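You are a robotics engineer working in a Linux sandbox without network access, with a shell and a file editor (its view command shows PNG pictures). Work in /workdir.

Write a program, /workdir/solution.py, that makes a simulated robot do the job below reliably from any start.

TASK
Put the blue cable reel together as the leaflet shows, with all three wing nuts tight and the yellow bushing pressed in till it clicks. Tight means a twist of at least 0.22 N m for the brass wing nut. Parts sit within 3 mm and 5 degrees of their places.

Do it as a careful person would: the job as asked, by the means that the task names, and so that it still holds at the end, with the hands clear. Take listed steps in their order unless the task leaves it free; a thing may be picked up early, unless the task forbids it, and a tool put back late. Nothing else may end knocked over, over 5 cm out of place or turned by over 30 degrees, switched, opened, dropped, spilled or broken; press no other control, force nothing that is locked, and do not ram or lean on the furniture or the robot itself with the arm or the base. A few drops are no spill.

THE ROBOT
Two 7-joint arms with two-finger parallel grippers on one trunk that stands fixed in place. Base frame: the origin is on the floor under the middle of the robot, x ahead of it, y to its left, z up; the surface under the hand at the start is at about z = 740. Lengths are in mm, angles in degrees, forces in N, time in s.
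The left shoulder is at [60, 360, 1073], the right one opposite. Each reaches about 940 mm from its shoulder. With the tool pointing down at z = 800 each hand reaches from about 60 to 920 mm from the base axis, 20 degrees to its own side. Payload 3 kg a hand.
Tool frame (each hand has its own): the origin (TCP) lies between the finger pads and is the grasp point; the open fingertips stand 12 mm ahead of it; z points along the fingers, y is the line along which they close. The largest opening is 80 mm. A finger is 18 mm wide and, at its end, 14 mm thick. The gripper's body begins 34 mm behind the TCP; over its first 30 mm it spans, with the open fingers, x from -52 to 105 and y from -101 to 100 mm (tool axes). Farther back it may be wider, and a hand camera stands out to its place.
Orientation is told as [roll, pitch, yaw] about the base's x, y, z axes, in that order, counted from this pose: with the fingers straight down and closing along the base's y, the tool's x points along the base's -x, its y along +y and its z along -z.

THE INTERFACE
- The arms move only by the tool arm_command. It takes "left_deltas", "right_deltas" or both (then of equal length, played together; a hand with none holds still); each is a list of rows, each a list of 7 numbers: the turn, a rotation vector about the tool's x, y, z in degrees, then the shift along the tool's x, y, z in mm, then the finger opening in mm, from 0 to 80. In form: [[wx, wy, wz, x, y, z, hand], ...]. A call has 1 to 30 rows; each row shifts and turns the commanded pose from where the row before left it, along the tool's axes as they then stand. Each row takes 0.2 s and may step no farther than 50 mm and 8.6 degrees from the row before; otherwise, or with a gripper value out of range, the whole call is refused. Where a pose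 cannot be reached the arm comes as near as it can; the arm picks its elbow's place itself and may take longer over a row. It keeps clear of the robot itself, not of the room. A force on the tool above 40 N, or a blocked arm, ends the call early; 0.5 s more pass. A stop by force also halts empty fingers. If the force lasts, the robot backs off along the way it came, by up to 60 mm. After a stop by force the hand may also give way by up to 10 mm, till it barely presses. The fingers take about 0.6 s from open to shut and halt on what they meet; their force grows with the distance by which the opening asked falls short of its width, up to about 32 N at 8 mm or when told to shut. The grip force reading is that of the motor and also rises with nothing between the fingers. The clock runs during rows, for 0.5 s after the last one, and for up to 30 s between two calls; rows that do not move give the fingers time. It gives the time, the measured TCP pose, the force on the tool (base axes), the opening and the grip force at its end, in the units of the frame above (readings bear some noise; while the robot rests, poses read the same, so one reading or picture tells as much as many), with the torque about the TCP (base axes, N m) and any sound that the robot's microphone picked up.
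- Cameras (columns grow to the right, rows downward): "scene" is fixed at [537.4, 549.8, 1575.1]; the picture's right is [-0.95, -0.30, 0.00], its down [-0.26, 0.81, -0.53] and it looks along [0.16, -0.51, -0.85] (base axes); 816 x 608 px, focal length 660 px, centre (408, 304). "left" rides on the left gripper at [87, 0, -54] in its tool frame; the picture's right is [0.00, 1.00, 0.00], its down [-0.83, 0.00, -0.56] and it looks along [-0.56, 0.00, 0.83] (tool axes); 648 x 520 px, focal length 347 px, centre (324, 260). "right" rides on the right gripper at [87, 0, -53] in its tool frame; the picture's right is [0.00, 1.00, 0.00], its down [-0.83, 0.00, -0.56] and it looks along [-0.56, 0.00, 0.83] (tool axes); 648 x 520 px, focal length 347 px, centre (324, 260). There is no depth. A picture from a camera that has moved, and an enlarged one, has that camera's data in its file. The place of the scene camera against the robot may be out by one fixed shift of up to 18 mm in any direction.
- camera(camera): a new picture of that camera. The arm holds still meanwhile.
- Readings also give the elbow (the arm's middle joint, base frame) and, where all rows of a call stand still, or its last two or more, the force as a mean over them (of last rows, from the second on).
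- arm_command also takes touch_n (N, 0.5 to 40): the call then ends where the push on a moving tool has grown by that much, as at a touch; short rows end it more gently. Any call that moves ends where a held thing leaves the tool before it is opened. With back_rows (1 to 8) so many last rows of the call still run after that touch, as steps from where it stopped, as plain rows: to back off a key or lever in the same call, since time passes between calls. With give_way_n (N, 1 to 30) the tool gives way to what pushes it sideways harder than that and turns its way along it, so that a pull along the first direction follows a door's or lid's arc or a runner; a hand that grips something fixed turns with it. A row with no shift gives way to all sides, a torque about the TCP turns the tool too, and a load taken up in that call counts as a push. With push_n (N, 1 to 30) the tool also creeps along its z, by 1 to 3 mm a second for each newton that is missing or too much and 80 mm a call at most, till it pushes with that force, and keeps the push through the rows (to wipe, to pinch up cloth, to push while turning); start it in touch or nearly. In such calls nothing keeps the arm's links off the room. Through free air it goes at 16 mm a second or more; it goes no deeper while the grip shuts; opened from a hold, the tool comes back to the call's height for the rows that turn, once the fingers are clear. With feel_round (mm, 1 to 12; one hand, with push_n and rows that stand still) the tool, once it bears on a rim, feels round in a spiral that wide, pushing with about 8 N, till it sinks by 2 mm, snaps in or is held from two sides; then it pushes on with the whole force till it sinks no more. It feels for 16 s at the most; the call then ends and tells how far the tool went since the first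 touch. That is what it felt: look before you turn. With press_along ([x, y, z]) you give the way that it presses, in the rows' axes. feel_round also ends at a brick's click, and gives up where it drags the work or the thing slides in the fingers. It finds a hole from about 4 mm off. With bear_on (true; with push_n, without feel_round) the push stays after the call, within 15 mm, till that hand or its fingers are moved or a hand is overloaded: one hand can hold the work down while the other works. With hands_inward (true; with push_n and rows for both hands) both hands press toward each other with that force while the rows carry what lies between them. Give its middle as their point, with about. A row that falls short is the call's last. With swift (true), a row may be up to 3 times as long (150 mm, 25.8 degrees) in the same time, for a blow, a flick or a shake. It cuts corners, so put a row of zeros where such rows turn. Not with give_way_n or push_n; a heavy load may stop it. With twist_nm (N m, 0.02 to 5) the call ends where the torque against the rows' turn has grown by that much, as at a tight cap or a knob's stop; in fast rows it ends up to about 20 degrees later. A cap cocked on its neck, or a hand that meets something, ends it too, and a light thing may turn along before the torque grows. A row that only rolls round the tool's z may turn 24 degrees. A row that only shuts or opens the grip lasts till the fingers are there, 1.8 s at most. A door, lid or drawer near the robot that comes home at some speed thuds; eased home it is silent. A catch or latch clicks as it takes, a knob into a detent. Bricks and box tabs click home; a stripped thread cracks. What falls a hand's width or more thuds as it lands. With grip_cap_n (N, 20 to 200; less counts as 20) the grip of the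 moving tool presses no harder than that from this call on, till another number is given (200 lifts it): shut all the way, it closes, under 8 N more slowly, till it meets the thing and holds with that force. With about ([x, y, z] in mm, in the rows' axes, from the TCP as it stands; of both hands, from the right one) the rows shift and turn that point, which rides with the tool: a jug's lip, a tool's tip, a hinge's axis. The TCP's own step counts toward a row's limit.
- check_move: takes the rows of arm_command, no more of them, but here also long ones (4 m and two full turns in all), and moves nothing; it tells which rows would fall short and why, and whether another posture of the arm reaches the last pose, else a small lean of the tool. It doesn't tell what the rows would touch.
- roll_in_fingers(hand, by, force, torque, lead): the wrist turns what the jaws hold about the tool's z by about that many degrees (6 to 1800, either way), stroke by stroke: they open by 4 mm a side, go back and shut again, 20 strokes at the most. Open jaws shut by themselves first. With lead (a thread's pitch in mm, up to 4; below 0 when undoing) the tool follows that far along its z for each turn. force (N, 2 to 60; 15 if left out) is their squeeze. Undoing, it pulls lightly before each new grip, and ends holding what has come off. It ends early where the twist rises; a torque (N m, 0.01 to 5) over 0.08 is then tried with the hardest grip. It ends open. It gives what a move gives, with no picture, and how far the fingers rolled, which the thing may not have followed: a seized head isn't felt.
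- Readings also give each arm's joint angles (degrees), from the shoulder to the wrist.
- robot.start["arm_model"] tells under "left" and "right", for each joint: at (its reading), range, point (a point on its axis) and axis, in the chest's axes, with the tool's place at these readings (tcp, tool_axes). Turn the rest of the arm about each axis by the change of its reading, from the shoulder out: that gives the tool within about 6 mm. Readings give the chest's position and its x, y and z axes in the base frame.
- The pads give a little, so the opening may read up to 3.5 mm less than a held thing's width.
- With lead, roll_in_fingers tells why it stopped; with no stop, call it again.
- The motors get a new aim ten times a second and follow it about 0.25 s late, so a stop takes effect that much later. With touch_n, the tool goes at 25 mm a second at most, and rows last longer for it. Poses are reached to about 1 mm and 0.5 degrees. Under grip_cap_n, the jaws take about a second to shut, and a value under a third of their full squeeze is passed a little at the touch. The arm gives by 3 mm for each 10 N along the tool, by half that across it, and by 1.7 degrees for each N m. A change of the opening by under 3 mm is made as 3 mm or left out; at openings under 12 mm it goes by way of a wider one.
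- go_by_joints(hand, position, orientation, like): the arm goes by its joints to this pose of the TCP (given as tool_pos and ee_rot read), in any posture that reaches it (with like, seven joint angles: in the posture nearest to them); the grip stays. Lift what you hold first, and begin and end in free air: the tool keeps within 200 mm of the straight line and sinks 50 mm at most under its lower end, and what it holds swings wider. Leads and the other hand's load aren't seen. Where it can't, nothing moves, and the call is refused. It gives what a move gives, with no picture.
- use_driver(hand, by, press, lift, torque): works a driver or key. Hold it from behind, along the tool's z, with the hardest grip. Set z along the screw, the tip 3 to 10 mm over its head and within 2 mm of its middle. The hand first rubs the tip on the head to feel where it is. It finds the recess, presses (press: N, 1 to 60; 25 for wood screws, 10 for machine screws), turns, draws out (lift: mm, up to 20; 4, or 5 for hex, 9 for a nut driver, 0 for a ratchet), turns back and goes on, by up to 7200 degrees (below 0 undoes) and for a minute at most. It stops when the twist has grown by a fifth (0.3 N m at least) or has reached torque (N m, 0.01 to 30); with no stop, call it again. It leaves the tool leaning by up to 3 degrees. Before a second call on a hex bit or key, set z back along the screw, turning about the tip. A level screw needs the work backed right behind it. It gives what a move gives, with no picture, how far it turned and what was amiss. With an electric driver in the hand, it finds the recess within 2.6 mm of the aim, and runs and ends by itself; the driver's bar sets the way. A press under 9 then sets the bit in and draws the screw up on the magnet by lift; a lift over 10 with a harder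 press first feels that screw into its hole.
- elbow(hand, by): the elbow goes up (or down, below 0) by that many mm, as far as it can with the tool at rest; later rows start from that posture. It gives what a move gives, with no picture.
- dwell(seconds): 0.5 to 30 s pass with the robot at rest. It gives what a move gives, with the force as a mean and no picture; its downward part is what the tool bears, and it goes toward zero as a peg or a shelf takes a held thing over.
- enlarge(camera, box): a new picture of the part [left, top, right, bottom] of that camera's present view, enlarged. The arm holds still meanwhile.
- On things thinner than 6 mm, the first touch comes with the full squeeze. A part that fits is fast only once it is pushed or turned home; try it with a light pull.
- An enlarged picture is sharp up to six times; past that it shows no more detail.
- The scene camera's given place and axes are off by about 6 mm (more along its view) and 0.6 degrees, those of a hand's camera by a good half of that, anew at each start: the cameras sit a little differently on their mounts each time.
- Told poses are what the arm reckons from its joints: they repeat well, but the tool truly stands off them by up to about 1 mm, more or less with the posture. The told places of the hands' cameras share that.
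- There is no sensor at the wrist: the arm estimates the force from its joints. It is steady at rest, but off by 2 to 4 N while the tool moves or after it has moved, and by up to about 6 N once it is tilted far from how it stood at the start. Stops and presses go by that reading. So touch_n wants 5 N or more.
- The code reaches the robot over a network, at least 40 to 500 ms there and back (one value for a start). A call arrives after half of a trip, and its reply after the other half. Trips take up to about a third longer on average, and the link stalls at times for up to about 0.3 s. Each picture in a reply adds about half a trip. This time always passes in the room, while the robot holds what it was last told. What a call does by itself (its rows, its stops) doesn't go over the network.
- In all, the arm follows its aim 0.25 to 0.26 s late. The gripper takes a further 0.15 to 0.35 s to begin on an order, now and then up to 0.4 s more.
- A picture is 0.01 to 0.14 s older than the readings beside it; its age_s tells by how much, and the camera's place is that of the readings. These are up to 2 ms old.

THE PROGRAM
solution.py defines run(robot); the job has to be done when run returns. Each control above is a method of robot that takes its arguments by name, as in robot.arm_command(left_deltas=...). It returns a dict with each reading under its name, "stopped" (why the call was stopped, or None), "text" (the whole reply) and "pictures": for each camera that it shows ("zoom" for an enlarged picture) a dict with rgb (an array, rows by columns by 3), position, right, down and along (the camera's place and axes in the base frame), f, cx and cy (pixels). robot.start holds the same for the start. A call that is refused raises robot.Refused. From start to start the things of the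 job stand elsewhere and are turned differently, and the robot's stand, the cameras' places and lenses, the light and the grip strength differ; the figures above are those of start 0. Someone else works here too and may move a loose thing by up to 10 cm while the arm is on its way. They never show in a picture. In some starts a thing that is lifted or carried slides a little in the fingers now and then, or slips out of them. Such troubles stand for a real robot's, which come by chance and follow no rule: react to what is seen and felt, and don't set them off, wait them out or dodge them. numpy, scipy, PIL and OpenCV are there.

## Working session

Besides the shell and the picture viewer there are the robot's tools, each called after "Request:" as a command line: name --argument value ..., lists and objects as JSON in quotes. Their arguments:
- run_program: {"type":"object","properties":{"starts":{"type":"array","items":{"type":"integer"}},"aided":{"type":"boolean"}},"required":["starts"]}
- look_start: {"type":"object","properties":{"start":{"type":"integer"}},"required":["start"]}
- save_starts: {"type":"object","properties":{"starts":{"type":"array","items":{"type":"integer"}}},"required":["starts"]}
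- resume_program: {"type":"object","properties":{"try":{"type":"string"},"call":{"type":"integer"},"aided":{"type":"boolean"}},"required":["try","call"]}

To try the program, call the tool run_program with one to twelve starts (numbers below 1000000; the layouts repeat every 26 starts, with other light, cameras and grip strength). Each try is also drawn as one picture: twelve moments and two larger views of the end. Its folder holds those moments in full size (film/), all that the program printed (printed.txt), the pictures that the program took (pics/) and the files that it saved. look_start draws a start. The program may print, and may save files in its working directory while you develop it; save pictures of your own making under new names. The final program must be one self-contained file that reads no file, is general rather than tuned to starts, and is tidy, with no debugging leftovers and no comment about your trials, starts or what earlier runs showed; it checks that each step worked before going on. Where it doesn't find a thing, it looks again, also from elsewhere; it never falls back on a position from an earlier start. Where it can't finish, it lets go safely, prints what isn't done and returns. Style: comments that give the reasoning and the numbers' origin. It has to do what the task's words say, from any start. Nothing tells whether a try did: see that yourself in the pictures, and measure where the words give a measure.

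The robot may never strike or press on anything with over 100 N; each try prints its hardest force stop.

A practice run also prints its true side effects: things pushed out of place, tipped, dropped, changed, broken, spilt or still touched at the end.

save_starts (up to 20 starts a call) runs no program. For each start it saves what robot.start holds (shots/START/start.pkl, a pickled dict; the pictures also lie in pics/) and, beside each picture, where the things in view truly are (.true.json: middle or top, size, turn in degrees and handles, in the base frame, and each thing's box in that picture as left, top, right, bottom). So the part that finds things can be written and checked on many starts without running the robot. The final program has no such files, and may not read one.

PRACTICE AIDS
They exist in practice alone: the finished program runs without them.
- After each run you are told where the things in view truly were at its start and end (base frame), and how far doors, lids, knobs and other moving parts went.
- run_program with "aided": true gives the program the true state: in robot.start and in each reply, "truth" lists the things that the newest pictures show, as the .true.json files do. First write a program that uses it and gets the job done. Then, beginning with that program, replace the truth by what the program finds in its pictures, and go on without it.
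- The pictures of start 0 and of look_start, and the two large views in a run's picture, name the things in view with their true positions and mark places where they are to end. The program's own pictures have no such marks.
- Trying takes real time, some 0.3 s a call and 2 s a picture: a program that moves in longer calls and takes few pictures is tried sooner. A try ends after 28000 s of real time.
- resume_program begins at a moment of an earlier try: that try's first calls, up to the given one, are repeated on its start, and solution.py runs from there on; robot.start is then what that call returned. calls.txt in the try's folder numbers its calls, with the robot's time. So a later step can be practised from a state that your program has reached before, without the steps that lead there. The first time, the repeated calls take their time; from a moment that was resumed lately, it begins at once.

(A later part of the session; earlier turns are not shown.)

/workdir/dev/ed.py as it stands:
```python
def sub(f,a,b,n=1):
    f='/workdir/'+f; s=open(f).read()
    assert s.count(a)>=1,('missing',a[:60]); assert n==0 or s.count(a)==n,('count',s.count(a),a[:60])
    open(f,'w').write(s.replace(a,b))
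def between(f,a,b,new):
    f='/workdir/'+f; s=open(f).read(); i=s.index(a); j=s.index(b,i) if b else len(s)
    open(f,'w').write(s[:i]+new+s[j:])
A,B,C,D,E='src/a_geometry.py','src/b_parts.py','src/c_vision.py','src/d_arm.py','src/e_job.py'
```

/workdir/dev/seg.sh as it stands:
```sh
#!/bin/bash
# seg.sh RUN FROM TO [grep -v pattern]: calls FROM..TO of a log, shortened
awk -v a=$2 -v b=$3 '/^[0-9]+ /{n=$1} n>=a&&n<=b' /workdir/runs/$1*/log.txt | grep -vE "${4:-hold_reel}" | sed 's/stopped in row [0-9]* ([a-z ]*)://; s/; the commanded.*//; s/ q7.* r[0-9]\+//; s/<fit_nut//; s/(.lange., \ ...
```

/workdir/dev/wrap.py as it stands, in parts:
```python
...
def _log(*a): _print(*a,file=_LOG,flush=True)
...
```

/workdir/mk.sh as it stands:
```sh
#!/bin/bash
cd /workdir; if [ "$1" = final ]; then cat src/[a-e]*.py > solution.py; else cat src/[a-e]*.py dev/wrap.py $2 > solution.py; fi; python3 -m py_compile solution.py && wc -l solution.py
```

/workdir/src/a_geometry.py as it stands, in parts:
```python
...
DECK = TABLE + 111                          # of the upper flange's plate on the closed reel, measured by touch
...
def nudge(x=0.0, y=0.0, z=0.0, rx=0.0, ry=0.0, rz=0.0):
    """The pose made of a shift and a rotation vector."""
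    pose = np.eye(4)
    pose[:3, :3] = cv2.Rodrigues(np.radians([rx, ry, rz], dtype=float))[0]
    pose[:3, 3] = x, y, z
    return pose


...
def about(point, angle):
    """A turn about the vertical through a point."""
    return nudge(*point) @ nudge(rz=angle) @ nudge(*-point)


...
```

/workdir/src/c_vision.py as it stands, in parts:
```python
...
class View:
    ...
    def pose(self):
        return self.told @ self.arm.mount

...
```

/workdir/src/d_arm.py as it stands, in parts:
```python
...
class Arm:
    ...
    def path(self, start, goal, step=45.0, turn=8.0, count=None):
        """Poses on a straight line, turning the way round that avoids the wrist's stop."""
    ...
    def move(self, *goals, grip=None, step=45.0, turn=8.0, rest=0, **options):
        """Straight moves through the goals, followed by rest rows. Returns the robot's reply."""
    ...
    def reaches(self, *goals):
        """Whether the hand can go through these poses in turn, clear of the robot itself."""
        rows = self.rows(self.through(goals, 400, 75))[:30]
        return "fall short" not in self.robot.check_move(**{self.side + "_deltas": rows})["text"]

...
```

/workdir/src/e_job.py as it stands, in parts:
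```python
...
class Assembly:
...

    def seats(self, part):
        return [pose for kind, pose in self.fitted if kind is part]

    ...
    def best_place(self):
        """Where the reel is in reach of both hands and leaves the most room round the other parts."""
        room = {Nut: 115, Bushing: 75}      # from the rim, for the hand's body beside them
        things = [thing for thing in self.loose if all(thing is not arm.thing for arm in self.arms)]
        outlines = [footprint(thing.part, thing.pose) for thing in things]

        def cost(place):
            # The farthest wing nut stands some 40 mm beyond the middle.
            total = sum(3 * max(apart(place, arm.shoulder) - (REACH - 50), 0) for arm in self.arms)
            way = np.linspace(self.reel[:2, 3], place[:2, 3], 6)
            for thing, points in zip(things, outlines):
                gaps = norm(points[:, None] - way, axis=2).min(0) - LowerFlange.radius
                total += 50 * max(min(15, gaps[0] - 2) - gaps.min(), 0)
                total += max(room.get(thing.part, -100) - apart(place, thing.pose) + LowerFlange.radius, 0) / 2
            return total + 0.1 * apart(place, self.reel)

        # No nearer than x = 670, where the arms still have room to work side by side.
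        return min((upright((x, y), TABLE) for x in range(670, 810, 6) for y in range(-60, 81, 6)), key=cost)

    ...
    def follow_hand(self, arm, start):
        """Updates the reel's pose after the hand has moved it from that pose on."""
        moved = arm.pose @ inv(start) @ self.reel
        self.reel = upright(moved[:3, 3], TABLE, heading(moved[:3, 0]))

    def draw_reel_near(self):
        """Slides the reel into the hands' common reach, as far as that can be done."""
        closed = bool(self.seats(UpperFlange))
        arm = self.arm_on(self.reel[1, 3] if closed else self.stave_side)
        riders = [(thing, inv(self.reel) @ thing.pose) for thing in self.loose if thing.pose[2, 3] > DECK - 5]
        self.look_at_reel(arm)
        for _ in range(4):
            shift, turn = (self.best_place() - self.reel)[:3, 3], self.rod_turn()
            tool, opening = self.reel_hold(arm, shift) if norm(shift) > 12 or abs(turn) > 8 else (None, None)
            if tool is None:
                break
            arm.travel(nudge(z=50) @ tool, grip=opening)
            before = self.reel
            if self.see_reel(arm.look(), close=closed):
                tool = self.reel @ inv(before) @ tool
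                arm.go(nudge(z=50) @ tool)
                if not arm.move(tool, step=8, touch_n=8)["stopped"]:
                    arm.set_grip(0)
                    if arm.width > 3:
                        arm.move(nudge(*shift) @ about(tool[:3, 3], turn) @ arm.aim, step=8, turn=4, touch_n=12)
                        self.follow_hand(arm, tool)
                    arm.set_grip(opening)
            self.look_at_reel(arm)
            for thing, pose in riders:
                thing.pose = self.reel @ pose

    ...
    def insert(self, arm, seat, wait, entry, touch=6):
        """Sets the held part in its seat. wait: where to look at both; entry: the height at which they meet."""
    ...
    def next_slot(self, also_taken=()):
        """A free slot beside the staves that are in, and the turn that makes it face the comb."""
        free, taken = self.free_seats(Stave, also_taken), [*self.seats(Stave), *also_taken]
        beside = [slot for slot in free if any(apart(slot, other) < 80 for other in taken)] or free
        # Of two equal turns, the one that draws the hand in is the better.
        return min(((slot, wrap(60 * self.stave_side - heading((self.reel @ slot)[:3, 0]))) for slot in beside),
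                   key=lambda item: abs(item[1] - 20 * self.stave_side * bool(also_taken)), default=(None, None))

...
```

```bash
cd /workdir && python3 - <<'P'
import sys; sys.path.insert(0,'dev')
from ed import *
sub(E,'''        things = [thing for thing in self.loose if all(thing is not arm.thing for arm in self.arms)]
''','''        aloft = self.riders() + [arm.thing for arm in self.arms]
        things = [thing for thing in self.loose if thing not in aloft]
''')
sub(E,'''        riders = [(thing, inv(self.reel) @ thing.pose) for thing in self.loose if thing.pose[2, 3] > DECK - 5]
''','''        riders = [(thing, inv(self.reel) @ thing.pose) for thing in self.riders()]
''')
sub(E,'''    def seats(self, part):
''','''    def riders(self):
        """The loose things on top of the closed reel."""
        return [thing for thing in self.loose if thing.pose[2, 3] > DECK - 5]

    def seats(self, part):
''')
P
cat > /tmp/x.py <<'P'
_tr=Assembly.turn_reel
def _turn_reel(s,arm,slot):
    if s.next_slot([slot])[1] is not None: return _tr(s,arm,slot)
    rng=np.random.default_rng(int(s.reel[0,3]*100))
    for _ in range(20):
        turn=rng.uniform(-60,60); shift=np.array([rng.uniform(-20,70),rng.uniform(-10,50),0])*rng.integers(2)
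        tool=arm.pose
        way=[nudge(*shift*p)@about(s.reel[:3,3],turn*p)@tool for p in np.arange(1,13)/12]
        if arm.reaches(way[-1]):
            _log('FORCED',turn,shift); arm.move(*way,touch_n=14); s.follow_hand(arm,tool); return
Assembly.turn_reel=_turn_reel
P
./mk.sh dev /tmp/x.py
```

```text
2157 solution.py
```

Request:
run_program --starts '[104,105,106,107,108,109,110,111,112,113,114,115]' --aided true

```text
start 104: the program ran to its end; ended at 1207 s after 526 calls; force stops 0; side effects: none; picture: runs/057_start104/film.png
truly, at the start (base frame, mm): lower reel flange middle [765.0, 8.0, 801.0], turned -101.0 degrees; barrel stave middle [698.0, 344.0, 795.0], turned -73.0 degrees; barrel stave middle [759.0, 362.0, 795.0], turned -73.0 degrees; barrel stave middle [819.0, 381.0, 795.0], turned -73.0 degrees; barrel stave middle [729.0, 244.0, 795.0], turned -73.0 degrees; barrel stave middle [789.0, 263.0, 795.0], turned -73.0 degrees; barrel stave middle [849.0, 281.0, 795.0], turned -73.0 degrees; axle tube middle [620.0, 215.0, 785.0], turned -95.0 degrees; upper reel flange middle [829.0, -282.0, 755.0], turned -84.0 degrees; axle bushing middle [652.0, -250.0, 751.0], turned -75.0 degrees; brass wing nut middle [578.0, 243.0, 749.0], turned -91.0 degrees; brass wing nut middle [566.0, 371.0, 749.0], turned -105.0 degrees; brass wing nut middle [648.0, -346.0, 749.0], turned -108.0 degrees; stave comb middle [775.0, 313.0, 752.0], turned -73.0 degrees
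truly, at the end (base frame, mm): lower reel flange middle [713.0, 1.0, 801.0], turned -154.0 degrees; barrel stave middle [646.0, 4.0, 795.0], turned 87.0 degrees; barrel stave middle [743.0, -59.0, 795.0], turned -153.0 degrees; barrel stave middle [676.0, -56.0, 795.0], turned 147.0 degrees; upper reel flange middle [713.0, 1.0, 851.0], turned -33.0 degrees; axle bushing middle [713.0, 1.0, 866.0], turned -48.0 degrees; brass wing nut middle [664.0, -23.0, 860.0], turned -146.0 degrees; brass wing nut middle [716.0, 55.0, 860.0], turned 161.0 degrees; brass wing nut middle [758.0, -29.0, 860.0], turned 172.0 degrees; stave comb middle [775.0, 313.0, 752.0], turned -73.0 degrees
DROP 409 carry<bring [605.  229.2 770.7]
astray 409 fit_nut the wing nut goes astray
The reel is together.

start 105: the program ran to its end; ended at 2119 s after 1008 calls; force stops 0; side effects: none; picture: runs/057_start105/film.png
truly, at the start (base frame, mm): lower reel flange middle [788.0, 23.0, 801.0], turned -102.0 degrees; barrel stave middle [720.0, 381.0, 795.0], turned -90.0 degrees; barrel stave middle [783.0, 381.0, 795.0], turned -90.0 degrees; barrel stave middle [846.0, 381.0, 795.0], turned -90.0 degrees; barrel stave middle [720.0, 277.0, 795.0], turned -90.0 degrees; barrel stave middle [783.0, 277.0, 795.0], turned -90.0 degrees; barrel stave middle [846.0, 277.0, 795.0], turned -90.0 degrees; axle tube middle [585.0, 104.0, 785.0], turned -72.0 degrees; upper reel flange middle [820.0, -291.0, 755.0], turned -90.0 degrees; axle bushing middle [654.0, -192.0, 751.0], turned -116.0 degrees; brass wing nut middle [568.0, 273.0, 749.0], turned -126.0 degrees; brass wing nut middle [590.0, 346.0, 749.0], turned -87.0 degrees; brass wing nut middle [556.0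, -160.0, 749.0], turned -87.0 degrees; stave comb middle [785.0, 329.0, 752.0], turned -90.0 degrees
truly, at the end (base frame, mm): lower reel flange middle [700.0, 6.0, 801.0], turned -159.0 degrees; barrel stave middle [675.0, 69.0, 795.0], turned 22.0 degrees; barrel stave middle [743.0, 57.0, 795.0], turned -40.0 degrees; barrel stave middle [725.0, -57.0, 795.0], turned -159.0 degrees; barrel stave middle [658.0, -46.0, 795.0], turned 141.0 degrees; axle tube middle [700.0, 5.0, 802.0], turned -141.0 degrees; upper reel flange middle [702.0, 6.0, 851.0], turned -39.0 degrees; axle bushing middle [654.0, -192.0, 751.0], turned -116.0 degrees; brass wing nut middle [587.0, 255.0, 749.0], turned -60.0 degrees; brass wing nut middle [590.0, 346.0, 749.0], turned -87.0 degrees; brass wing nut middle [742.0, -28.0, 860.0], turned -145.0 degrees; stave comb middle [785.0, 329.0, 752.0], turned -90.0 degrees
stuck 438 fit_nut no way to grip the wing nut
stuck 595 fit_nut no way to grip the wing nut
DROP 691 carry<set_down [586.6 254.6 771.4]
astray 691 fit_nut the wing nut goes astray
stuck 849 fit_nut no way to grip the wing nut
stuck 1006 fit_nut no way to grip the wing nut
Stopped: no way to grip the wing nut. Not fitted: wing nut, wing nut, bushing.

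start 106: the program ran to its end; ended at 1001 s after 500 calls; force stops 0; side effects: none; picture: runs/057_start106/film.png
truly, at the start (base frame, mm): lower reel flange middle [725.0, 18.0, 801.0], turned -98.0 degrees; barrel stave middle [733.0, 374.0, 795.0], turned -70.0 degrees; barrel stave middle [792.0, 396.0, 795.0], turned -70.0 degrees; barrel stave middle [851.0, 418.0, 795.0], turned -70.0 degrees; barrel stave middle [770.0, 276.0, 795.0], turned -70.0 degrees; barrel stave middle [829.0, 298.0, 795.0], turned -70.0 degrees; barrel stave middle [888.0, 320.0, 795.0], turned -70.0 degrees; axle tube middle [642.0, 225.0, 785.0], turned -107.0 degrees; upper reel flange middle [824.0, -306.0, 755.0], turned -80.0 degrees; axle bushing middle [600.0, -175.0, 751.0], turned -75.0 degrees; brass wing nut middle [653.0, 289.0, 749.0], turned -73.0 degrees; brass wing nut middle [599.0, 307.0, 749.0], turned -105.0 degrees; brass wing nut middle [644.0, -234.0, 749.0], turned -109.0 degrees
truly, at the end (base frame, mm): lower reel flange middle [710.0, 9.0, 801.0], turned -94.0 degrees; barrel stave middle [673.0, -47.0, 795.0], turned 147.0 degrees; barrel stave middle [679.0, 70.0, 795.0], turned 27.0 degrees; barrel stave middle [747.0, 65.0, 795.0], turned -33.0 degrees; barrel stave middle [740.0, -51.0, 795.0], turned -154.0 degrees; axle tube middle [710.0, 10.0, 802.0], turned -111.0 degrees; upper reel flange middle [709.0, 9.0, 851.0], turned -92.0 degrees; axle bushing middle [709.0, 9.0, 866.0], turned -49.0 degrees; brass wing nut middle [758.0, 33.0, 860.0], turned -146.0 degrees; brass wing nut middle [665.0, 39.0, 860.0], turned -146.0 degrees; brass wing nut middle [706.0, -44.0, 860.0], turned -156.0 degrees; stave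 comb middle [812.0, 348.0, 752.0], turned -69.0 degrees
astray 251 fit_nut the wing nut goes astray
The reel is together.

start 107: the program ran to its end; ended at 1833 s after 1371 calls; force stops 0; side effects: none; picture: runs/057_start107/film.png
truly, at the start (base frame, mm): lower reel flange middle [710.0, 10.0, 801.0], turned -108.0 degrees; barrel stave middle [732.0, 370.0, 795.0], turned -107.0 degrees; barrel stave middle [793.0, 352.0, 795.0], turned -107.0 degrees; barrel stave middle [853.0, 334.0, 795.0], turned -107.0 degrees; barrel stave middle [702.0, 271.0, 795.0], turned -107.0 degrees; barrel stave middle [762.0, 253.0, 795.0], turned -107.0 degrees; barrel stave middle [823.0, 234.0, 795.0], turned -107.0 degrees; axle tube middle [601.0, 231.0, 785.0], turned -94.0 degrees; upper reel flange middle [812.0, -316.0, 755.0], turned -83.0 degrees; axle bushing middle [576.0, -189.0, 751.0], turned -75.0 degrees; brass wing nut middle [567.0, 290.0, 749.0], turned -72.0 degrees; brass wing nut middle [593.0, 365.0, 749.0], turned -80.0 degrees; brass wing nut middle [610.0, -319.0, 749.0], turned -129.0 degrees; stave comb middle [779.0, 302.0, 752.0], turned -107.0 degrees
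truly, at the end (base frame, mm): lower reel flange middle [705.0, 18.0, 801.0], turned 148.0 degrees; barrel stave middle [675.0, 77.0, 795.0], turned 28.0 degrees; barrel stave middle [740.0, 76.0, 795.0], turned -31.0 degrees; barrel stave middle [738.0, -41.0, 795.0], turned -151.0 degrees; barrel stave middle [670.0, -39.0, 795.0], turned 149.0 degrees; axle tube middle [706.0, 17.0, 802.0], turned 143.0 degrees; upper reel flange middle [705.0, 18.0, 851.0], turned -90.0 degrees; axle bushing middle [576.0, -189.0, 751.0], turned -75.0 degrees; brass wing nut middle [662.0, 485.0, 749.0], turned -38.0 degrees; brass wing nut middle [587.0, 450.0, 749.0], turned -28.0 degrees; stave comb middle [774.0, 330.0, 752.0], turned -98.0 degrees
astray 221 fit_stave the stave goes astray
astray 445 fit_nut the wing nut goes astray
stuck 679 fit_nut no way to grip the wing nut
stuck 909 fit_nut no way to grip the wing nut
stuck 1139 fit_nut no way to grip the wing nut
stuck 1369 fit_nut no way to grip the wing nut
Stopped: no way to grip the wing nut. Not fitted: wing nut, wing nut, bushing.

start 108: the program ran to its end; ended at 1090 s after 504 calls; force stops 0; side effects: none; picture: runs/057_start108/film.png
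truly, at the start (base frame, mm): lower reel flange middle [724.0, 18.0, 801.0], turned -106.0 degrees; barrel stave middle [723.0, 373.0, 795.0], turned -88.0 degrees; barrel stave middle [786.0, 376.0, 795.0], turned -88.0 degrees; barrel stave middle [849.0, 379.0, 795.0], turned -88.0 degrees; barrel stave middle [728.0, 269.0, 795.0], turned -88.0 degrees; barrel stave middle [791.0, 272.0, 795.0], turned -88.0 degrees; barrel stave middle [854.0, 275.0, 795.0], turned -88.0 degrees; axle tube middle [596.0, 207.0, 785.0], turned -86.0 degrees; upper reel flange middle [783.0, -286.0, 755.0], turned -89.0 degrees; axle bushing middle [594.0, -177.0, 751.0], turned -65.0 degrees; brass wing nut middle [645.0, 219.0, 749.0], turned -120.0 degrees; brass wing nut middle [638.0, 283.0, 749.0], turned -72.0 degrees; brass wing nut middle [622.0, -308.0, 749.0], turned -111.0 degrees; stave comb middle [790.0, 324.0, 752.0], turned -88.0 degrees
truly, at the end (base frame, mm): lower reel flange middle [717.0, 0.0, 801.0], turned -152.0 degrees; barrel stave middle [650.0, 2.0, 795.0], turned 89.0 degrees; barrel stave middle [686.0, 59.0, 795.0], turned 28.0 degrees; barrel stave middle [754.0, 56.0, 795.0], turned -34.0 degrees; barrel stave middle [749.0, -60.0, 795.0], turned -152.0 degrees; barrel stave middle [682.0, -57.0, 795.0], turned 148.0 degrees; axle tube middle [717.0, 0.0, 802.0], turned -148.0 degrees; upper reel flange middle [718.0, 0.0, 851.0], turned -32.0 degrees; axle bushing middle [718.0, 0.0, 866.0], turned -37.0 degrees; brass wing nut middle [669.0, -25.0, 860.0], turned -145.0 degrees; brass wing nut middle [719.0, 54.0, 860.0], turned -145.0 degrees; brass wing nut middle [763.0, -29.0, 860.0], turned -145.0 degrees; stave comb middle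 [790.0, 324.0, 752.0], turned -88.0 degrees
The reel is together.

start 109: the program ran to its end; ended at 1760 s after 935 calls; force stops 0; side effects: none; picture: runs/057_start109/film.png
truly, at the start (base frame, mm): lower reel flange middle [729.0, 15.0, 801.0], turned -104.0 degrees; barrel stave middle [788.0, 400.0, 795.0], turned -124.0 degrees; barrel stave middle [840.0, 365.0, 795.0], turned -124.0 degrees; barrel stave middle [893.0, 329.0, 795.0], turned -124.0 degrees; barrel stave middle [730.0, 314.0, 795.0], turned -124.0 degrees; barrel stave middle [782.0, 278.0, 795.0], turned -124.0 degrees; barrel stave middle [834.0, 243.0, 795.0], turned -124.0 degrees; axle tube middle [597.0, 211.0, 785.0], turned -109.0 degrees; upper reel flange middle [798.0, -290.0, 755.0], turned -91.0 degrees; axle bushing middle [608.0, -175.0, 751.0], turned -80.0 degrees; brass wing nut middle [576.0, 270.0, 749.0], turned -87.0 degrees; brass wing nut middle [570.0, 382.0, 749.0], turned -122.0 degrees; brass wing nut middle [573.0, -303.0, 749.0], turned -96.0 degrees; stave comb middle [812.0, 321.0, 752.0], turned -124.0 degrees
truly, at the end (base frame, mm): lower reel flange middle [700.0, 6.0, 801.0], turned -149.0 degrees; barrel stave middle [733.0, 65.0, 795.0], turned -28.0 degrees; barrel stave middle [665.0, 63.0, 795.0], turned 32.0 degrees; barrel stave middle [668.0, -53.0, 795.0], turned 152.0 degrees; barrel stave middle [736.0, -51.0, 795.0], turned -148.0 degrees; axle tube middle [700.0, 7.0, 802.0], turned -169.0 degrees; upper reel flange middle [701.0, 6.0, 851.0], turned -31.0 degrees; axle bushing middle [608.0, -175.0, 751.0], turned -80.0 degrees; brass wing nut middle [617.0, 466.0, 749.0], turned -31.0 degrees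; brass wing nut middle [602.0, 257.0, 749.0], turned -60.0 degrees; brass wing nut middle [654.0, -21.0, 860.0], turned -146.0 degrees; stave comb middle [812.0, 321.0, 752.0], turned -124.0 degrees
stuck 460 fit_nut no way to grip the wing nut
stuck 619 fit_nut no way to grip the wing nut
stuck 776 fit_nut no way to grip the wing nut
stuck 933 fit_nut no way to grip the wing nut
Stopped: no way to grip the wing nut. Not fitted: wing nut, wing nut, bushing.

start 110: the program ran to its end; ended at 941 s after 496 calls; force stops 0; side effects: none; picture: runs/057_start110/film.png
truly, at the start (base frame, mm): lower reel flange middle [752.0, 43.0, 801.0], turned -90.0 degrees; barrel stave middle [724.0, 334.0, 795.0], turned -82.0 degrees; barrel stave middle [786.0, 343.0, 795.0], turned -82.0 degrees; barrel stave middle [849.0, 353.0, 795.0], turned -82.0 degrees; barrel stave middle [739.0, 231.0, 795.0], turned -82.0 degrees; barrel stave middle [802.0, 241.0, 795.0], turned -82.0 degrees; barrel stave middle [864.0, 250.0, 795.0], turned -82.0 degrees; axle tube middle [581.0, 97.0, 785.0], turned -104.0 degrees; upper reel flange middle [803.0, -218.0, 755.0], turned -91.0 degrees; axle bushing middle [617.0, -122.0, 751.0], turned -118.0 degrees; brass wing nut middle [660.0, 293.0, 749.0], turned -96.0 degrees; brass wing nut middle [626.0, 391.0, 749.0], turned -68.0 degrees; brass wing nut middle [587.0, -227.0, 749.0], turned -60.0 degrees
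truly, at the end (base frame, mm): lower reel flange middle [686.0, 64.0, 801.0], turned 149.0 degrees; barrel stave middle [653.0, 123.0, 795.0], turned 29.0 degrees; barrel stave middle [721.0, 122.0, 795.0], turned -30.0 degrees; barrel stave middle [720.0, 5.0, 795.0], turned -150.0 degrees; upper reel flange middle [687.0, 64.0, 851.0], turned -92.0 degrees; axle bushing middle [687.0, 64.0, 866.0], turned -80.0 degrees; brass wing nut middle [640.0, 92.0, 860.0], turned -138.0 degrees; brass wing nut middle [734.0, 90.0, 860.0], turned -145.0 degrees; brass wing nut middle [685.0, 10.0, 860.0], turned -147.0 degrees; stave comb middle [796.0, 293.0, 752.0], turned -82.0 degrees
The reel is together.

start 111: the program ran to its end; ended at 691 s after 374 calls; force stops 0; side effects: none; picture: runs/057_start111/film.png
truly, at the start (base frame, mm): lower reel flange middle [747.0, 7.0, 801.0], turned -86.0 degrees; barrel stave middle [734.0, 346.0, 795.0], turned -60.0 degrees; barrel stave middle [789.0, 377.0, 795.0], turned -60.0 degrees; barrel stave middle [844.0, 408.0, 795.0], turned -60.0 degrees; barrel stave middle [786.0, 255.0, 795.0], turned -60.0 degrees; barrel stave middle [841.0, 287.0, 795.0], turned -60.0 degrees; barrel stave middle [895.0, 318.0, 795.0], turned -60.0 degrees; axle tube middle [631.0, 178.0, 785.0], turned -69.0 degrees; upper reel flange middle [789.0, -327.0, 755.0], turned -88.0 degrees; axle bushing middle [617.0, -209.0, 751.0], turned -93.0 degrees; brass wing nut middle [580.0, 311.0, 749.0], turned -87.0 degrees; brass wing nut middle [586.0, 241.0, 749.0], turned -75.0 degrees; brass wing nut middle [585.0, -272.0, 749.0], turned -87.0 degrees; stave comb middle [816.0, 332.0, 752.0], turned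 -60.0 degrees
truly, at the end (base frame, mm): lower reel flange middle [710.0, 0.0, 801.0], turned -152.0 degrees; barrel stave middle [675.0, -58.0, 795.0], turned 149.0 degrees; barrel stave middle [643.0, 1.0, 795.0], turned 89.0 degrees; barrel stave middle [678.0, 59.0, 795.0], turned 29.0 degrees; barrel stave middle [777.0, -2.0, 795.0], turned -91.0 degrees; barrel stave middle [742.0, -60.0, 795.0], turned -151.0 degrees; barrel stave middle [617.0, 437.0, 787.0], turned 61.0 degrees; axle tube middle [710.0, -1.0, 802.0], turned 114.0 degrees; upper reel flange middle [789.0, -327.0, 755.0], turned -88.0 degrees; axle bushing middle [617.0, -209.0, 751.0], turned -93.0 degrees; brass wing nut middle [585.0, -272.0, 749.0], turned -87.0 degrees; stave comb middle [816.0, 333.0, 752.0], turned -61.0 degrees
DROP 61 carry<bring [709.1  53.4 856.8]
astray 61 fit_tube the axle tube goes astray
DROP 216 carry<bring [883.1 317.1 871.6]
astray 216 fit_stave the stave goes astray
DROP 253 carry<bring [777.5 234.9 871.4]
astray 253 fit_stave the stave goes astray
DROP 319 carry<bring [662.2 324.2 849.6]
astray 319 fit_stave the stave goes astray
stuck 369 fit_stave the left hand did not get to [579. 400. 980.] (out of reach)
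stuck 370 recover the left hand did not get to [579. 400. 970.] (out of reach)
stuck 371 recover the left hand did not get to [579. 400. 970.] (out of reach)
stuck 372 recover the left hand did not get to [579. 400. 970.] (out of reach)
Stopped: the left hand did not get to [579. 400. 970.] (out of reach). Not fitted: stave, upper flange, wing nut, wing nut, wing nut, bushing.

start 112: the program ran to its end; ended at 987 s after 472 calls; force stops 0; side effects: none; picture: runs/057_start112/film.png
truly, at the start (base frame, mm): lower reel flange middle [728.0, 27.0, 801.0], turned -81.0 degrees; barrel stave middle [710.0, 368.0, 795.0], turned -81.0 degrees; barrel stave middle [773.0, 377.0, 795.0], turned -81.0 degrees; barrel stave middle [835.0, 386.0, 795.0], turned -81.0 degrees; barrel stave middle [726.0, 265.0, 795.0], turned -81.0 degrees; barrel stave middle [788.0, 274.0, 795.0], turned -81.0 degrees; barrel stave middle [850.0, 284.0, 795.0], turned -81.0 degrees; axle tube middle [626.0, 206.0, 785.0], turned -92.0 degrees; upper reel flange middle [801.0, -282.0, 755.0], turned -80.0 degrees; axle bushing middle [622.0, -195.0, 751.0], turned -105.0 degrees; brass wing nut middle [634.0, 291.0, 749.0], turned -109.0 degrees; brass wing nut middle [632.0, 371.0, 749.0], turned -77.0 degrees; brass wing nut middle [615.0, -267.0, 749.0], turned -59.0 degrees; stave comb middle [782.0, 326.0, 752.0], turned -81.0 degrees
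truly, at the end (base frame, mm): lower reel flange middle [708.0, 17.0, 801.0], turned -93.0 degrees; barrel stave middle [672.0, -40.0, 795.0], turned 148.0 degrees; barrel stave middle [641.0, 20.0, 795.0], turned 88.0 degrees; barrel stave middle [677.0, 76.0, 795.0], turned 28.0 degrees; barrel stave middle [739.0, -43.0, 795.0], turned -152.0 degrees; axle tube middle [708.0, 16.0, 802.0], turned -125.0 degrees; upper reel flange middle [708.0, 17.0, 851.0], turned -92.0 degrees; brass wing nut middle [756.0, 41.0, 860.0], turned -147.0 degrees; brass wing nut middle [663.0, 46.0, 860.0], turned -146.0 degrees; brass wing nut middle [706.0, -37.0, 860.0], turned -154.0 degrees; stave comb middle [782.0, 326.0, 752.0], turned -81.0 degrees
The reel is together.

start 113: the program ran to its end; ended at 1009 s after 481 calls; force stops 0; side effects: none; picture: runs/057_start113/film.png
truly, at the start (base frame, mm): lower reel flange middle [739.0, 20.0, 801.0], turned -79.0 degrees; barrel stave middle [754.0, 396.0, 795.0], turned -110.0 degrees; barrel stave middle [813.0, 375.0, 795.0], turned -110.0 degrees; barrel stave middle [872.0, 353.0, 795.0], turned -110.0 degrees; barrel stave middle [718.0, 299.0, 795.0], turned -110.0 degrees; barrel stave middle [777.0, 277.0, 795.0], turned -110.0 degrees; barrel stave middle [836.0, 256.0, 795.0], turned -110.0 degrees; axle tube middle [632.0, 200.0, 785.0], turned -104.0 degrees; upper reel flange middle [802.0, -316.0, 755.0], turned -70.0 degrees; axle bushing middle [587.0, -186.0, 751.0], turned -93.0 degrees; brass wing nut middle [570.0, 207.0, 749.0], turned -80.0 degrees; brass wing nut middle [566.0, 357.0, 749.0], turned -113.0 degrees; brass wing nut middle [607.0, -274.0, 749.0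], turned -119.0 degrees; stave comb middle [796.0, 326.0, 752.0], turned -110.0 degrees
truly, at the end (base frame, mm): lower reel flange middle [714.0, -2.0, 801.0], turned -140.0 degrees; barrel stave middle [671.0, 49.0, 795.0], turned 40.0 degrees; barrel stave middle [648.0, -14.0, 795.0], turned 100.0 degrees; barrel stave middle [691.0, -66.0, 795.0], turned 160.0 degrees; barrel stave middle [758.0, -54.0, 795.0], turned -140.0 degrees; axle tube middle [714.0, -3.0, 802.0], turned 176.0 degrees; upper reel flange middle [715.0, -3.0, 851.0], turned -21.0 degrees; axle bushing middle [715.0, -3.0, 866.0], turned -71.0 degrees; brass wing nut middle [765.0, -21.0, 860.0], turned -146.0 degrees; brass wing nut middle [705.0, 51.0, 860.0], turned -146.0 degrees; brass wing nut middle [672.0, -37.0, 860.0], turned -146.0 degrees; stave comb middle [796.0, 326.0, 752.0], turned -110.0 degrees
astray 439 fit_bushing the bushing goes astray
The reel is together.

start 114: the program ran to its end; ended at 1028 s after 457 calls; force stops 0; side effects: none; picture: runs/057_start114/film.png
truly, at the start (base frame, mm): lower reel flange middle [709.0, -21.0, 801.0], turned -89.0 degrees; barrel stave middle [722.0, 312.0, 795.0], turned -92.0 degrees; barrel stave middle [785.0, 311.0, 795.0], turned -92.0 degrees; barrel stave middle [848.0, 309.0, 795.0], turned -92.0 degrees; barrel stave middle [719.0, 208.0, 795.0], turned -92.0 degrees; barrel stave middle [782.0, 207.0, 795.0], turned -92.0 degrees; barrel stave middle [845.0, 205.0, 795.0], turned -92.0 degrees; axle tube middle [619.0, 164.0, 785.0], turned -96.0 degrees; upper reel flange middle [789.0, -318.0, 755.0], turned -93.0 degrees; axle bushing middle [603.0, -197.0, 751.0],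 turned -90.0 degrees; brass wing nut middle [593.0, 293.0, 749.0], turned -86.0 degrees; brass wing nut middle [654.0, 297.0, 749.0], turned -62.0 degrees; brass wing nut middle [581.0, -272.0, 749.0], turned -91.0 degrees; stave comb middle [785.0, 259.0, 752.0], turned -92.0 degrees
truly, at the end (base frame, mm): lower reel flange middle [702.0, -17.0, 801.0], turned 149.0 degrees; barrel stave middle [736.0, -75.0, 795.0], turned -150.0 degrees; barrel stave middle [668.0, -75.0, 795.0], turned 151.0 degrees; barrel stave middle [635.0, -17.0, 795.0], turned 90.0 degrees; upper reel flange middle [703.0, -17.0, 851.0], turned -92.0 degrees; axle bushing middle [703.0, -17.0, 866.0], turned -101.0 degrees; brass wing nut middle [656.0, 11.0, 860.0], turned -144.0 degrees; brass wing nut middle [749.0, 9.0, 860.0], turned -146.0 degrees; brass wing nut middle [702.0, -71.0, 860.0], turned -147.0 degrees; stave comb middle [785.0, 259.0, 752.0], turned -92.0 degrees
The reel is together.

start 115: the program ran to its end; ended at 992 s after 486 calls; force stops 0; side effects: none; picture: runs/057_start115/film.png
truly, at the start (base frame, mm): lower reel flange middle [751.0, 31.0, 801.0], turned -90.0 degrees; barrel stave middle [725.0, 339.0, 795.0], turned -76.0 degrees; barrel stave middle [786.0, 354.0, 795.0], turned -76.0 degrees; barrel stave middle [848.0, 369.0, 795.0], turned -76.0 degrees; barrel stave middle [751.0, 238.0, 795.0], turned -76.0 degrees; barrel stave middle [812.0, 253.0, 795.0], turned -76.0 degrees; barrel stave middle [873.0, 268.0, 795.0], turned -76.0 degrees; axle tube middle [628.0, 188.0, 785.0], turned -68.0 degrees; upper reel flange middle [806.0, -347.0, 755.0], turned -107.0 degrees; axle bushing middle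 [576.0, -205.0, 751.0], turned -89.0 degrees; brass wing nut middle [581.0, 245.0, 749.0], turned -122.0 degrees; brass wing nut middle [612.0, 386.0, 749.0], turned -89.0 degrees; brass wing nut middle [622.0, -289.0, 749.0], turned -83.0 degrees; stave comb middle [800.0, 304.0, 752.0], turned -76.0 degrees
truly, at the end (base frame, mm): lower reel flange middle [705.0, 6.0, 801.0], turned -146.0 degrees; barrel stave middle [743.0, -50.0, 795.0], turned -145.0 degrees; barrel stave middle [676.0, -55.0, 795.0], turned 154.0 degrees; axle tube middle [705.0, 6.0, 802.0], turned -124.0 degrees; upper reel flange middle [706.0, 6.0, 851.0], turned -27.0 degrees; axle bushing middle [706.0, 6.0, 866.0], turned -94.0 degrees; brass wing nut middle [754.0, -18.0, 860.0], turned -147.0 degrees; brass wing nut middle [701.0, 60.0, 860.0], turned -147.0 degrees; brass wing nut middle [661.0, -24.0, 860.0], turned -148.0 degrees; stave comb middle [800.0, 304.0, 752.0], turned -76.0 degrees
DROP 217 carry<bring [ 801.8 -320.5  789. ]
astray 217 fit_upper_flange the upper flange goes astray
The reel is together.
```

```bash
cd /workdir; echo 111; W=220 FORCE=1 dev/seg.sh 057_start111 319 374 "locate_held|   all|fit locate" | tail -42
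```

```text
111
345 l lower<insert [747.7 59.3 840. ] y-31.6 l0.3 f [ 0.5 -0.8 1.7] m0.13 w 7.6 g 31.0 touch
347 l turn_reel<fit_stave [675.9 61.2 840.2] y30.6 l0.1 f [ 2.1 -1.7 0.6] m-0.02 w 7.6 g 31.0 
348 l let_go<fit_stave [675.6 61.6 840.2] y30.7 l0.4 f [ 1.4 -0.8 0.8] m-0.01 w 19.5 g 0.1 
349 l let_go<fit_stave [676.6 61.2 862.1] y30.7 l0.4 f [ 1.2 0.4 -0.1] m-0.15 w 19.5 g 0.0 
350 l look_at_reel<check_reel [675.9 62. 930.1] y30.7 l0.4 f [ 0.5 -1.3 -0.2] m-0.12 w 19.5 g 0.0 
351 l look_at_reel<check_reel [671.7 -1. 974.6] y0.1 l0.3 f [0. 0.5 0.2] m-0.07 w 19.5 g 0.1 
 fit is_seated<check_reel axle tube [352] 0.97 [710.5 -1. 756.5] y-92.3 t0.1 ERR [ 0.5 -0. 0. ] y0.0 truetilt 0 
 fit is_seated<check_reel stave [352] 0.91 [781.6 -2.6 746.2] y-1.2 t0.3 ERR [ 0.9 -0.5 -1.2] y-0.2 truetilt 0 
 fit is_seated<check_reel stave [352] 0.91 [742.7 -64.5 748.1] y-61.3 t0.9 ERR [-1. -0.4 0.6] y-0.3 truetilt 0 
 fit is_seated<check_reel stave [352] 0.94 [672.3 -61.2 747.8] y-121.4 t0.1 ERR [-0.6 0.2 0.3] y-0.4 truetilt 0 
 fit is_seated<check_reel stave [352] 1.00 [639.2 1.4 747.3] y178.9 t0.2 ERR [-0.1 0.3 -0.2] y-0.1 truetilt 0 
 fit is_seated<check_reel stave [352] 0.95 [676. 62.3 746.7] y119.3 t0.2 ERR [ 0. -0.1 -0.8] y0.3 truetilt 0 
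== STATE 352 fit_stave
 HOLD left stave cost 153 w70 lean 37 -> 53 [621. 435. 837.5] y-30.0 t0.0
355 l grip<stand_free [624.3 359.3 954.7] y-137.8 l37.0 f [ 1.6 -3.3 -0.9] m0.18 w 79.9 g 0.0 
356 l grip<stand_free [625.4 359.9 783.7] y-137.6 l37.0 f [ 2.3 -3.1 0.2] m0.14 w 79.9 g 0.0 
 fit grip<stand_free stave [357] 0.75 [637. 368.4 743.9] y-47.1 t89.9 ERR [-0.3 -1.2 -0.2] y-90.1 truetilt 90 inhand [-35.7 -32.9 -0.1] [-0. 0.1 0.3]
358 l grip<stand_free [631.3 363.2 774.5] y-137.7 l37.0 f [ 1.7 -3. -0.5] m0.08 w 79.9 g 0.1 
359 l grip<stand_free [640.7 371.9 755.6] y-137.2 l37.0 f [ 0.8 -2.9 -0.7] m0.10 w 79.9 g 0.2 touch
360 l grip<stand_free [640.7 372. 755.5] y-137.2 l37.0 f [ 1. -3. -1.] m0.13 w 69.6 g 30.7 
361 l grip<stand_free [640.9 372.1 760.6] y-137.2 l36.9 f [ 1.7 -2.6 -2.5] m0.03 w 69.6 g 30.7 
363 l carry<set_down [611.3 441.6 849.6] y-37.2 l53.4 f [ 1. -0.3 -0.6] m-0.17 w 69.6 g 31.5 
364 l set_down<stand_free [611.5 441.3 845.4] y-37.3 l53.4 f [ 0.9 -1. 0.4] m0.09 w 69.6 g 30.7 
365 l set_down<stand_free [611.4 441.5 830.6] y-37.4 l53.3 f [ 1.4 -1.4 0.3] m0.04 w 69.3 g 30.7 touch
366 l set_down<stand_free [611.4 441.6 830.6] y-37.4 l53.3 f [ 1.5 -1.2 0. ] m0.08 w 79.9 g 0.0 
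367 l set_down<stand_free [598.2 452.4 843.7] y-37.1 l52.9 f [ 2.2 -0.9 -0.5] m-0.17 w 79.9 g 0.0 
368 l look_round<find_again [597.6 452.4 980. ] y-37.1 l52.8 f [ 2. -0.5 -0.5] m-0.15 w 79.9 g 0.0 
369 l look_round<find_again [592. 436. 977.9] y-14.5 l38.0 f [1.3 0. 0.1] m-0.20 w 79.9 g 0.0 left hand out of reach, approached as far as the arm can: row 4 (row 4: joint 6, 7 at its end (1 is at the shoulder); short by
!! STUCK fit_stave the left hand did not get to [579. 400. 980.] (out of reach) line ['fit_stave', 'take', '_find_again', 'find_again', 'look_round', 'travel', 'go']
== STATE 369 stuck
370 l look_round<find_again [591.5 434.8 977.3] y-13.4 l37.5 f [ 0.9 -0.8 -0.2] m-0.14 w 79.9 g 0.1 left hand out of reach, approached as far as the arm can: row 1 (row 1: joint 6, 7 at its end (1 is at the shoulder); sh
!! STUCK recover the left hand did not get to [579. 400. 970.] (out of reach) line ['recover', '_find_again', 'find_again', 'look_round', 'travel', 'go']
== STATE 370 stuck
371 l look_round<find_again [590.1 433.3 975.3] y-12.3 l36.9 f [ 0.7 -0.2 -0.1] m-0.10 w 79.9 g 0.0 left hand out of reach, approached as far as the arm can: row 1 (row 1: joint 6, 7 at its end (1 is at the shoulder); sh
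!! STUCK recover the left hand did not get to [579. 400. 970.] (out of reach) line ['recover', '_find_again', 'find_again', 'look_round', 'travel', 'go']
== STATE 371 stuck
372 l look_round<find_again [589.2 432.5 974.4] y-11.2 l36.4 f [ 0.6 -0.3 0.2] m-0.05 w 79.9 g 0.1 left hand out of reach, approached as far as the arm can: row 1 (row 1: joint 6, 7 at its end (1 is at the shoulder); sho
!! STUCK recover the left hand did not get to [579. 400. 970.] (out of reach) line ['recover', '_find_again', 'find_again', 'look_round', 'travel', 'go']
== STATE 372 stuck
Stopped: the left hand did not get to [579. 400. 970.] (out of reach). Not fitted: stave, upper flange, wing nut, wing nut, wing nut, bushing.
373 l park<withdraw [586.8 430.6 974.4] y-10.8 l35.9 f [ 0.9 -0.4 -0.1] m-0.15 w 79.9 g 0.0 left hand out of reach, approached as far as the arm can: row 1 (row 1: joint 6, 7 at its end (1 is at the shoulder); short by 2
374 r park<withdraw [ 479.4 -399.9 1000.3] y-0.2 l0.1 f [-1. 2. 0.6] m0.06 w 79.9 g 0.0 
```

```bash
cd /workdir && echo 107; grep -E "HOLD|FOUND|ASTRAY|STATE|FORCED|STUCK" runs/057_start107/log.txt | sed -n 14,48p | cut -c1-170; W=260 dev/seg.sh 057_start107 445 500 "locate_held|   all|fit locate|look_round" | head -24
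```

```text
107
== STATE 192 fit_stave
    HOLD left stave cost 0 w7 lean 11 -> 0 [744.4  72.8 748. ] y58.0 t0.0
== STATE 216 fit_stave
    HOLD left stave cost 0 w7 lean 0 -> 0 [688.2  79.4 748. ] y104.7 t0.0
!! ASTRAY fit_stave the stave goes astray [739.8 369.4 748. ] y-17.2 t0.0 line ['fit_stave', 'take', 'grip']
== STATE 221 astray 1
    FOUND stave [721.  391.1 748. ] y-8.1 t0.0 z2 1.00 xup 0.00 ERR [0.2 1.6 0.5] y-0.1 truetilt 0
== STATE 232 recover
    HOLD left stave cost 0 w7 lean 0 -> 0 [688.3  79.6 748. ] y104.7 t0.0
FORCED -11.754436900165295 [42.  21.5  0. ]
== STATE 254 fit_stave
    HOLD right upper flange cost 0 w45 lean 0 -> 0 [746.1  31.4 836. ] y3.4 t0.0
== STATE 293 fit_upper_flange
    HOLD right wing nut cost 0 w14 lean 0 -> 0 [704.5 -36.1 851. ] y11.0 t0.0
== STATE 388 fit_nut
    HOLD left wing nut cost 0 w14 lean 0 -> 0 [587.  465.  742.9] y-30.0 t0.0
    FOUND wing nut [586.9 466.  740. ] y-30.5 t0.0 z2 1.00 xup 0.00 ERR [-0.1  1.   0.5] y-0.5 truetilt 0
    HOLD left wing nut cost 0 w14 lean 0 -> 0 [587.  465.  742.9] y-30.0 t0.0
!! ASTRAY fit_nut the wing nut goes astray [586.9 466.  740. ] y-30.5 t0.0 line ['fit_nut', 'take', 'stand_free', 'grip']
== STATE 445 astray 1
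    FOUND wing nut [662.2 485.6 740. ] y141.1 t0.0 z2 1.00 xup 0.00 ERR [0.2 0.6 0.5] y-0.9 truetilt 0
== STATE 457 recover
    HOLD left wing nut cost 0 w14 lean 0 -> 0 [587.  450.  742.9] y-30.0 t0.0
    FOUND wing nut [586.6 451.9 740. ] y-31.3 t0.0 z2 1.00 xup 0.00 ERR [0.6 0.9 0.5] y-0.3 truetilt 0
    HOLD left wing nut cost 0 w14 lean 0 -> 0 [587.  450.  742.9] y-30.0 t0.0
    FOUND wing nut [586.9 450.9 740. ] y-30.9 t0.0 z2 1.00 xup 0.00 ERR [-0.1  0.9  0.5] y0.1 truetilt 0
    HOLD left wing nut cost 0 w14 lean 0 -> 0 [587.  450.  742.9] y-30.0 t0.0
    FOUND wing nut [586.3 451.1 740. ] y-29.4 t0.0 z2 1.00 xup 0.00 ERR [0.3 1.1 0.5] y-0.4 truetilt 0
    HOLD left wing nut cost 0 w14 lean 0 -> 0 [587.  450.  742.9] y-30.0 t0.0
    FOUND wing nut [586.6 451.4 740. ] y-28.6 t0.0 z2 1.00 xup 0.00 ERR [0.6 1.4 0.5] y0.4 truetilt 0
    HOLD left wing nut cost 0 w14 lean 0 -> 0 [587.  450.  742.9] y-30.0 t0.0
    FOUND wing nut [586.6 451.2 740. ] y-28.7 t0.0 z2 1.00 xup 0.00 ERR [0.6 1.2 0.5] y-0.7 truetilt 0
    HOLD left wing nut cost 0 w14 lean 0 -> 0 [587.  450.  742.9] y-30.0 t0.0
    FOUND wing nut [587.  450.7 740. ] y-29.7 t0.0 z2 1.00 xup 0.00 ERR [0.  0.7 0.5] y-0.7 truetilt 0
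!! STUCK fit_nut no way to grip the wing nut line ['fit_nut', 'take']
446 l free_hands<recover [587. 465.3 929.5] y-30.3 l0.3 m-0.09 w 30.2 g 0.0 
 FOUND wing nut [662.2 485.6 740. ] y141.1 t0.0 z2 1.00 xup 0.00 ERR [0.2 0.6 0.5] y-0.9 truetilt 0
455 l park<arm_on [480.1 400.3 998.5] y0.1 l0.2 m0.08 w 80.0 g 0.0 
456 r look_at_reel<recover [669.2 18. 975.3] y-0.7 l0.4 m0.08 w 24.1 g 0.1 
== STATE 457 recover
458 r park<arm_on [ 478.4 -399.9 999.7] y-0.1 l0.2 m0.06 w 24.1 g 0.0 
459 l look_at_reel [664.7 18. 974.2] y0.0 l0.2 m0.02 w 80.0 g 0.0 
462 check reaches<choose_hold left hand would fall short: row 6, 7, 8 (row 6: joint 1 at its end (1 is at the shoulder); short by 15.0 mm and 4.0 degrees; anoth
463 check reaches<choose_hold left hand would fall short: row 6, 7, 8 (row 6: joint 1 at its end (1 is at the shoulder); short by 15.0 mm and 4.0 degrees; anoth
465 check reaches<choose_hold left hand would fall short: row 6, 7, 8 (row 6: joint 1 at its end (1 is at the shoulder); short by 15.0 mm and 4.0 degrees; anoth
466 check reaches<choose_hold left hand would fall short: row 8, 9, 10 (row 8: joint 1 at its end (1 is at the shoulder); short by 15.0 mm and 10.0 degrees; ano
468 check reaches<choose_hold left hand would fall short: row 5, 6, 7 (row 5: joint 1 at its end (1 is at the shoulder); short by 15.0 mm and 4.0 degrees; anoth
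470 check reaches<choose_hold left hand would fall short: row 6, 7, 8 (row 6: joint 1 at its end (1 is at the shoulder); short by 15.0 mm and 4.0 degrees; anoth
471 check reaches<choose_hold left hand would fall short: row 5, 6, 7 (row 5: joint 1 at its end (1 is at the shoulder); short by 15.0 mm and 4.0 degrees; anoth
472 check reaches<choose_hold left hand would fall short: row 6, 7, 8 (row 6: joint 1 at its end (1 is at the shoulder); short by 15.0 mm and 4.0 degrees; anoth
474 check reaches<choose_hold left hand would fall short: row 6, 7, 8 (row 6: joint 1 at its end (1 is at the shoulder); short by 15.0 mm and 4.0 degrees; anoth
475 check reaches<choose_hold left hand would fall short: row 8, 9, 10 (row 8: joint 1 at its end (1 is at the shoulder); short by 15.0 mm and 10.0 degrees; ano
476 check reaches<can_take left hand would fall short: row 3, 4 (row 3: joint 1, 3, 7 at its end (1 is at the shoulder); short by 72.0 mm and 1.0 degrees; an
 HOLD left wing nut cost 0 w14 lean 0 -> 0 [587. 450. 742.9] y-30.0 t0.0
479 l grip<stand_free [594.2 369. 929.6] y-81.9 l0.1 m-0.02 w 29.8 g 0.1 
480 l grip<stand_free [595.9 369.3 788.1] y-81.9 l0.1 m0.09 w 29.8 g 0.0 
482 l grip<stand_free [593.6 365.5 776.3] y-78.9 l0.1 m0.08 w 29.8 g 0.0 
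483 l grip<stand_free [593.8 364.7 755.8] y-79.0 l0.1 m0.07 w 29.8 g 0.0 
484 l grip<stand_free [593.7 364.8 755.7] y-79.0 l0.1 m0.07 w 13.9 g 35.9 
```

```bash
cd /workdir && for k in 105 109; do echo == $k; grep -E "HOLD|FORCED|STUCK" runs/057_start$k/log.txt | sed -n 8,16p | cut -c1-130; grep " check " runs/057_start$k/log.txt | head -6 | cut -c1-190; done; echo; grep -c "at its end" runs/05[457]*/log.txt | tr '\n' ' '; grep -n "go_by_joints\|elbow" -r src dev/*.py | head; grep -l go_by_joints runs/*/solution.py | head
```

```text
== 105
FORCED -8.089269662764686 [-4.9 -8.9  0. ]
    HOLD right upper flange cost 0 w45 lean 0 -> 0 [699.7   6.8 836. ] y81.4 t0.0
    HOLD right wing nut cost 0 w14 lean 0 -> 0 [742.2 -26.7 851. ] y-169.0 t0.0
    HOLD left wing nut cost 0 w14 lean 0 -> 0 [587.  255.  742.9] y120.0 t0.0
    HOLD left wing nut cost 0 w14 lean 0 -> 0 [587.  255.  742.9] y-60.0 t0.0
    HOLD left wing nut cost 0 w14 lean 0 -> 0 [587.  255.  742.9] y-60.0 t0.0
    HOLD left wing nut cost 0 w14 lean 0 -> 0 [587.  255.  742.9] y-60.0 t0.0
    HOLD left wing nut cost 0 w14 lean 0 -> 0 [587.  255.  742.9] y-60.0 t0.0
    HOLD left wing nut cost 0 w14 lean 0 -> 0 [587.  255.  742.9] y-60.0 t0.0
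== 109
FORCED 28.27238505704659 [0. 0. 0.]
    HOLD right upper flange cost 0 w45 lean 0 -> 0 [698.9   6.5 836. ] y112.6 t0.0
    HOLD right wing nut cost 0 w14 lean 0 -> 0 [654.6 -22.8 851. ] y11.0 t0.0
    HOLD left wing nut cost 0 w14 lean 0 -> 0 [617.  465.  742.9] y-30.0 t0.0
    HOLD left wing nut cost 0 w14 lean 0 -> 0 [617.  465.  742.9] y-30.0 t0.0
    HOLD left wing nut cost 0 w14 lean 0 -> 0 [617.  465.  742.9] y150.0 t0.0
    HOLD left wing nut cost 0 w14 lean 0 -> 0 [617.  465.  742.9] y150.0 t0.0
    HOLD left wing nut cost 0 w14 lean 0 -> 0 [617.  465.  742.9] y-30.0 t0.0
    HOLD left wing nut cost 0 w14 lean 0 -> 0 [617.  465.  742.9] y150.0 t0.0
475 check reaches<choose_hold left hand would fall short: row 5, 6, 7 (row 5: the arm would meet the other arm; short by 14.0 mm and 2.0 degrees; no clear postu
476 check reaches<choose_hold left hand would fall short: row 5, 6, 7 (row 5: the arm would meet the other arm; short by 62.0 mm and 13.0 degrees; no clear post

runs/054_start52/log.txt:0 runs/054_start53/log.txt:0 runs/054_start54/log.txt:0 runs/054_start55/log.txt:0 runs/054_start56/log.txt:0 runs/054_start57/log.txt:0 runs/054_start58/log.txt:0 runs/054_start59/log.txt:0 runs/054_start60/log.txt:0 runs/054_start61/log.txt:0 runs/054_start62/log.txt:0 runs/054_start63/log.txt:0 runs/055_start64/log.txt:0 runs/055_start78/log.txt:0 runs/055_start79/log.txt:0 runs/055_start80/log.txt:0 runs/055_start81/log.txt:3 runs/055_start82/log.txt:0 runs/055_start83/log.txt:0 runs/055_start84/log.txt:0 runs/055_start85/log.txt:0 runs/055_start86/log.txt:0 runs/055_start87/log.txt:0 runs/055_start88/log.txt:0 runs/057_start104/log.txt:0 runs/057_start105/log.txt:0 runs/057_start106/log.txt:0 runs/057_start107/log.txt:236 runs/057_start108/log.txt:0 runs/057_start109/log.txt:0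 runs/057_start110/log.txt:0 runs/057_start111/log.txt:5 runs/057_start112/log.txt:0 runs/057_start113/log.txt:0 runs/057_start114/log.txt:0 runs/057_start115/log.txt:0 
```

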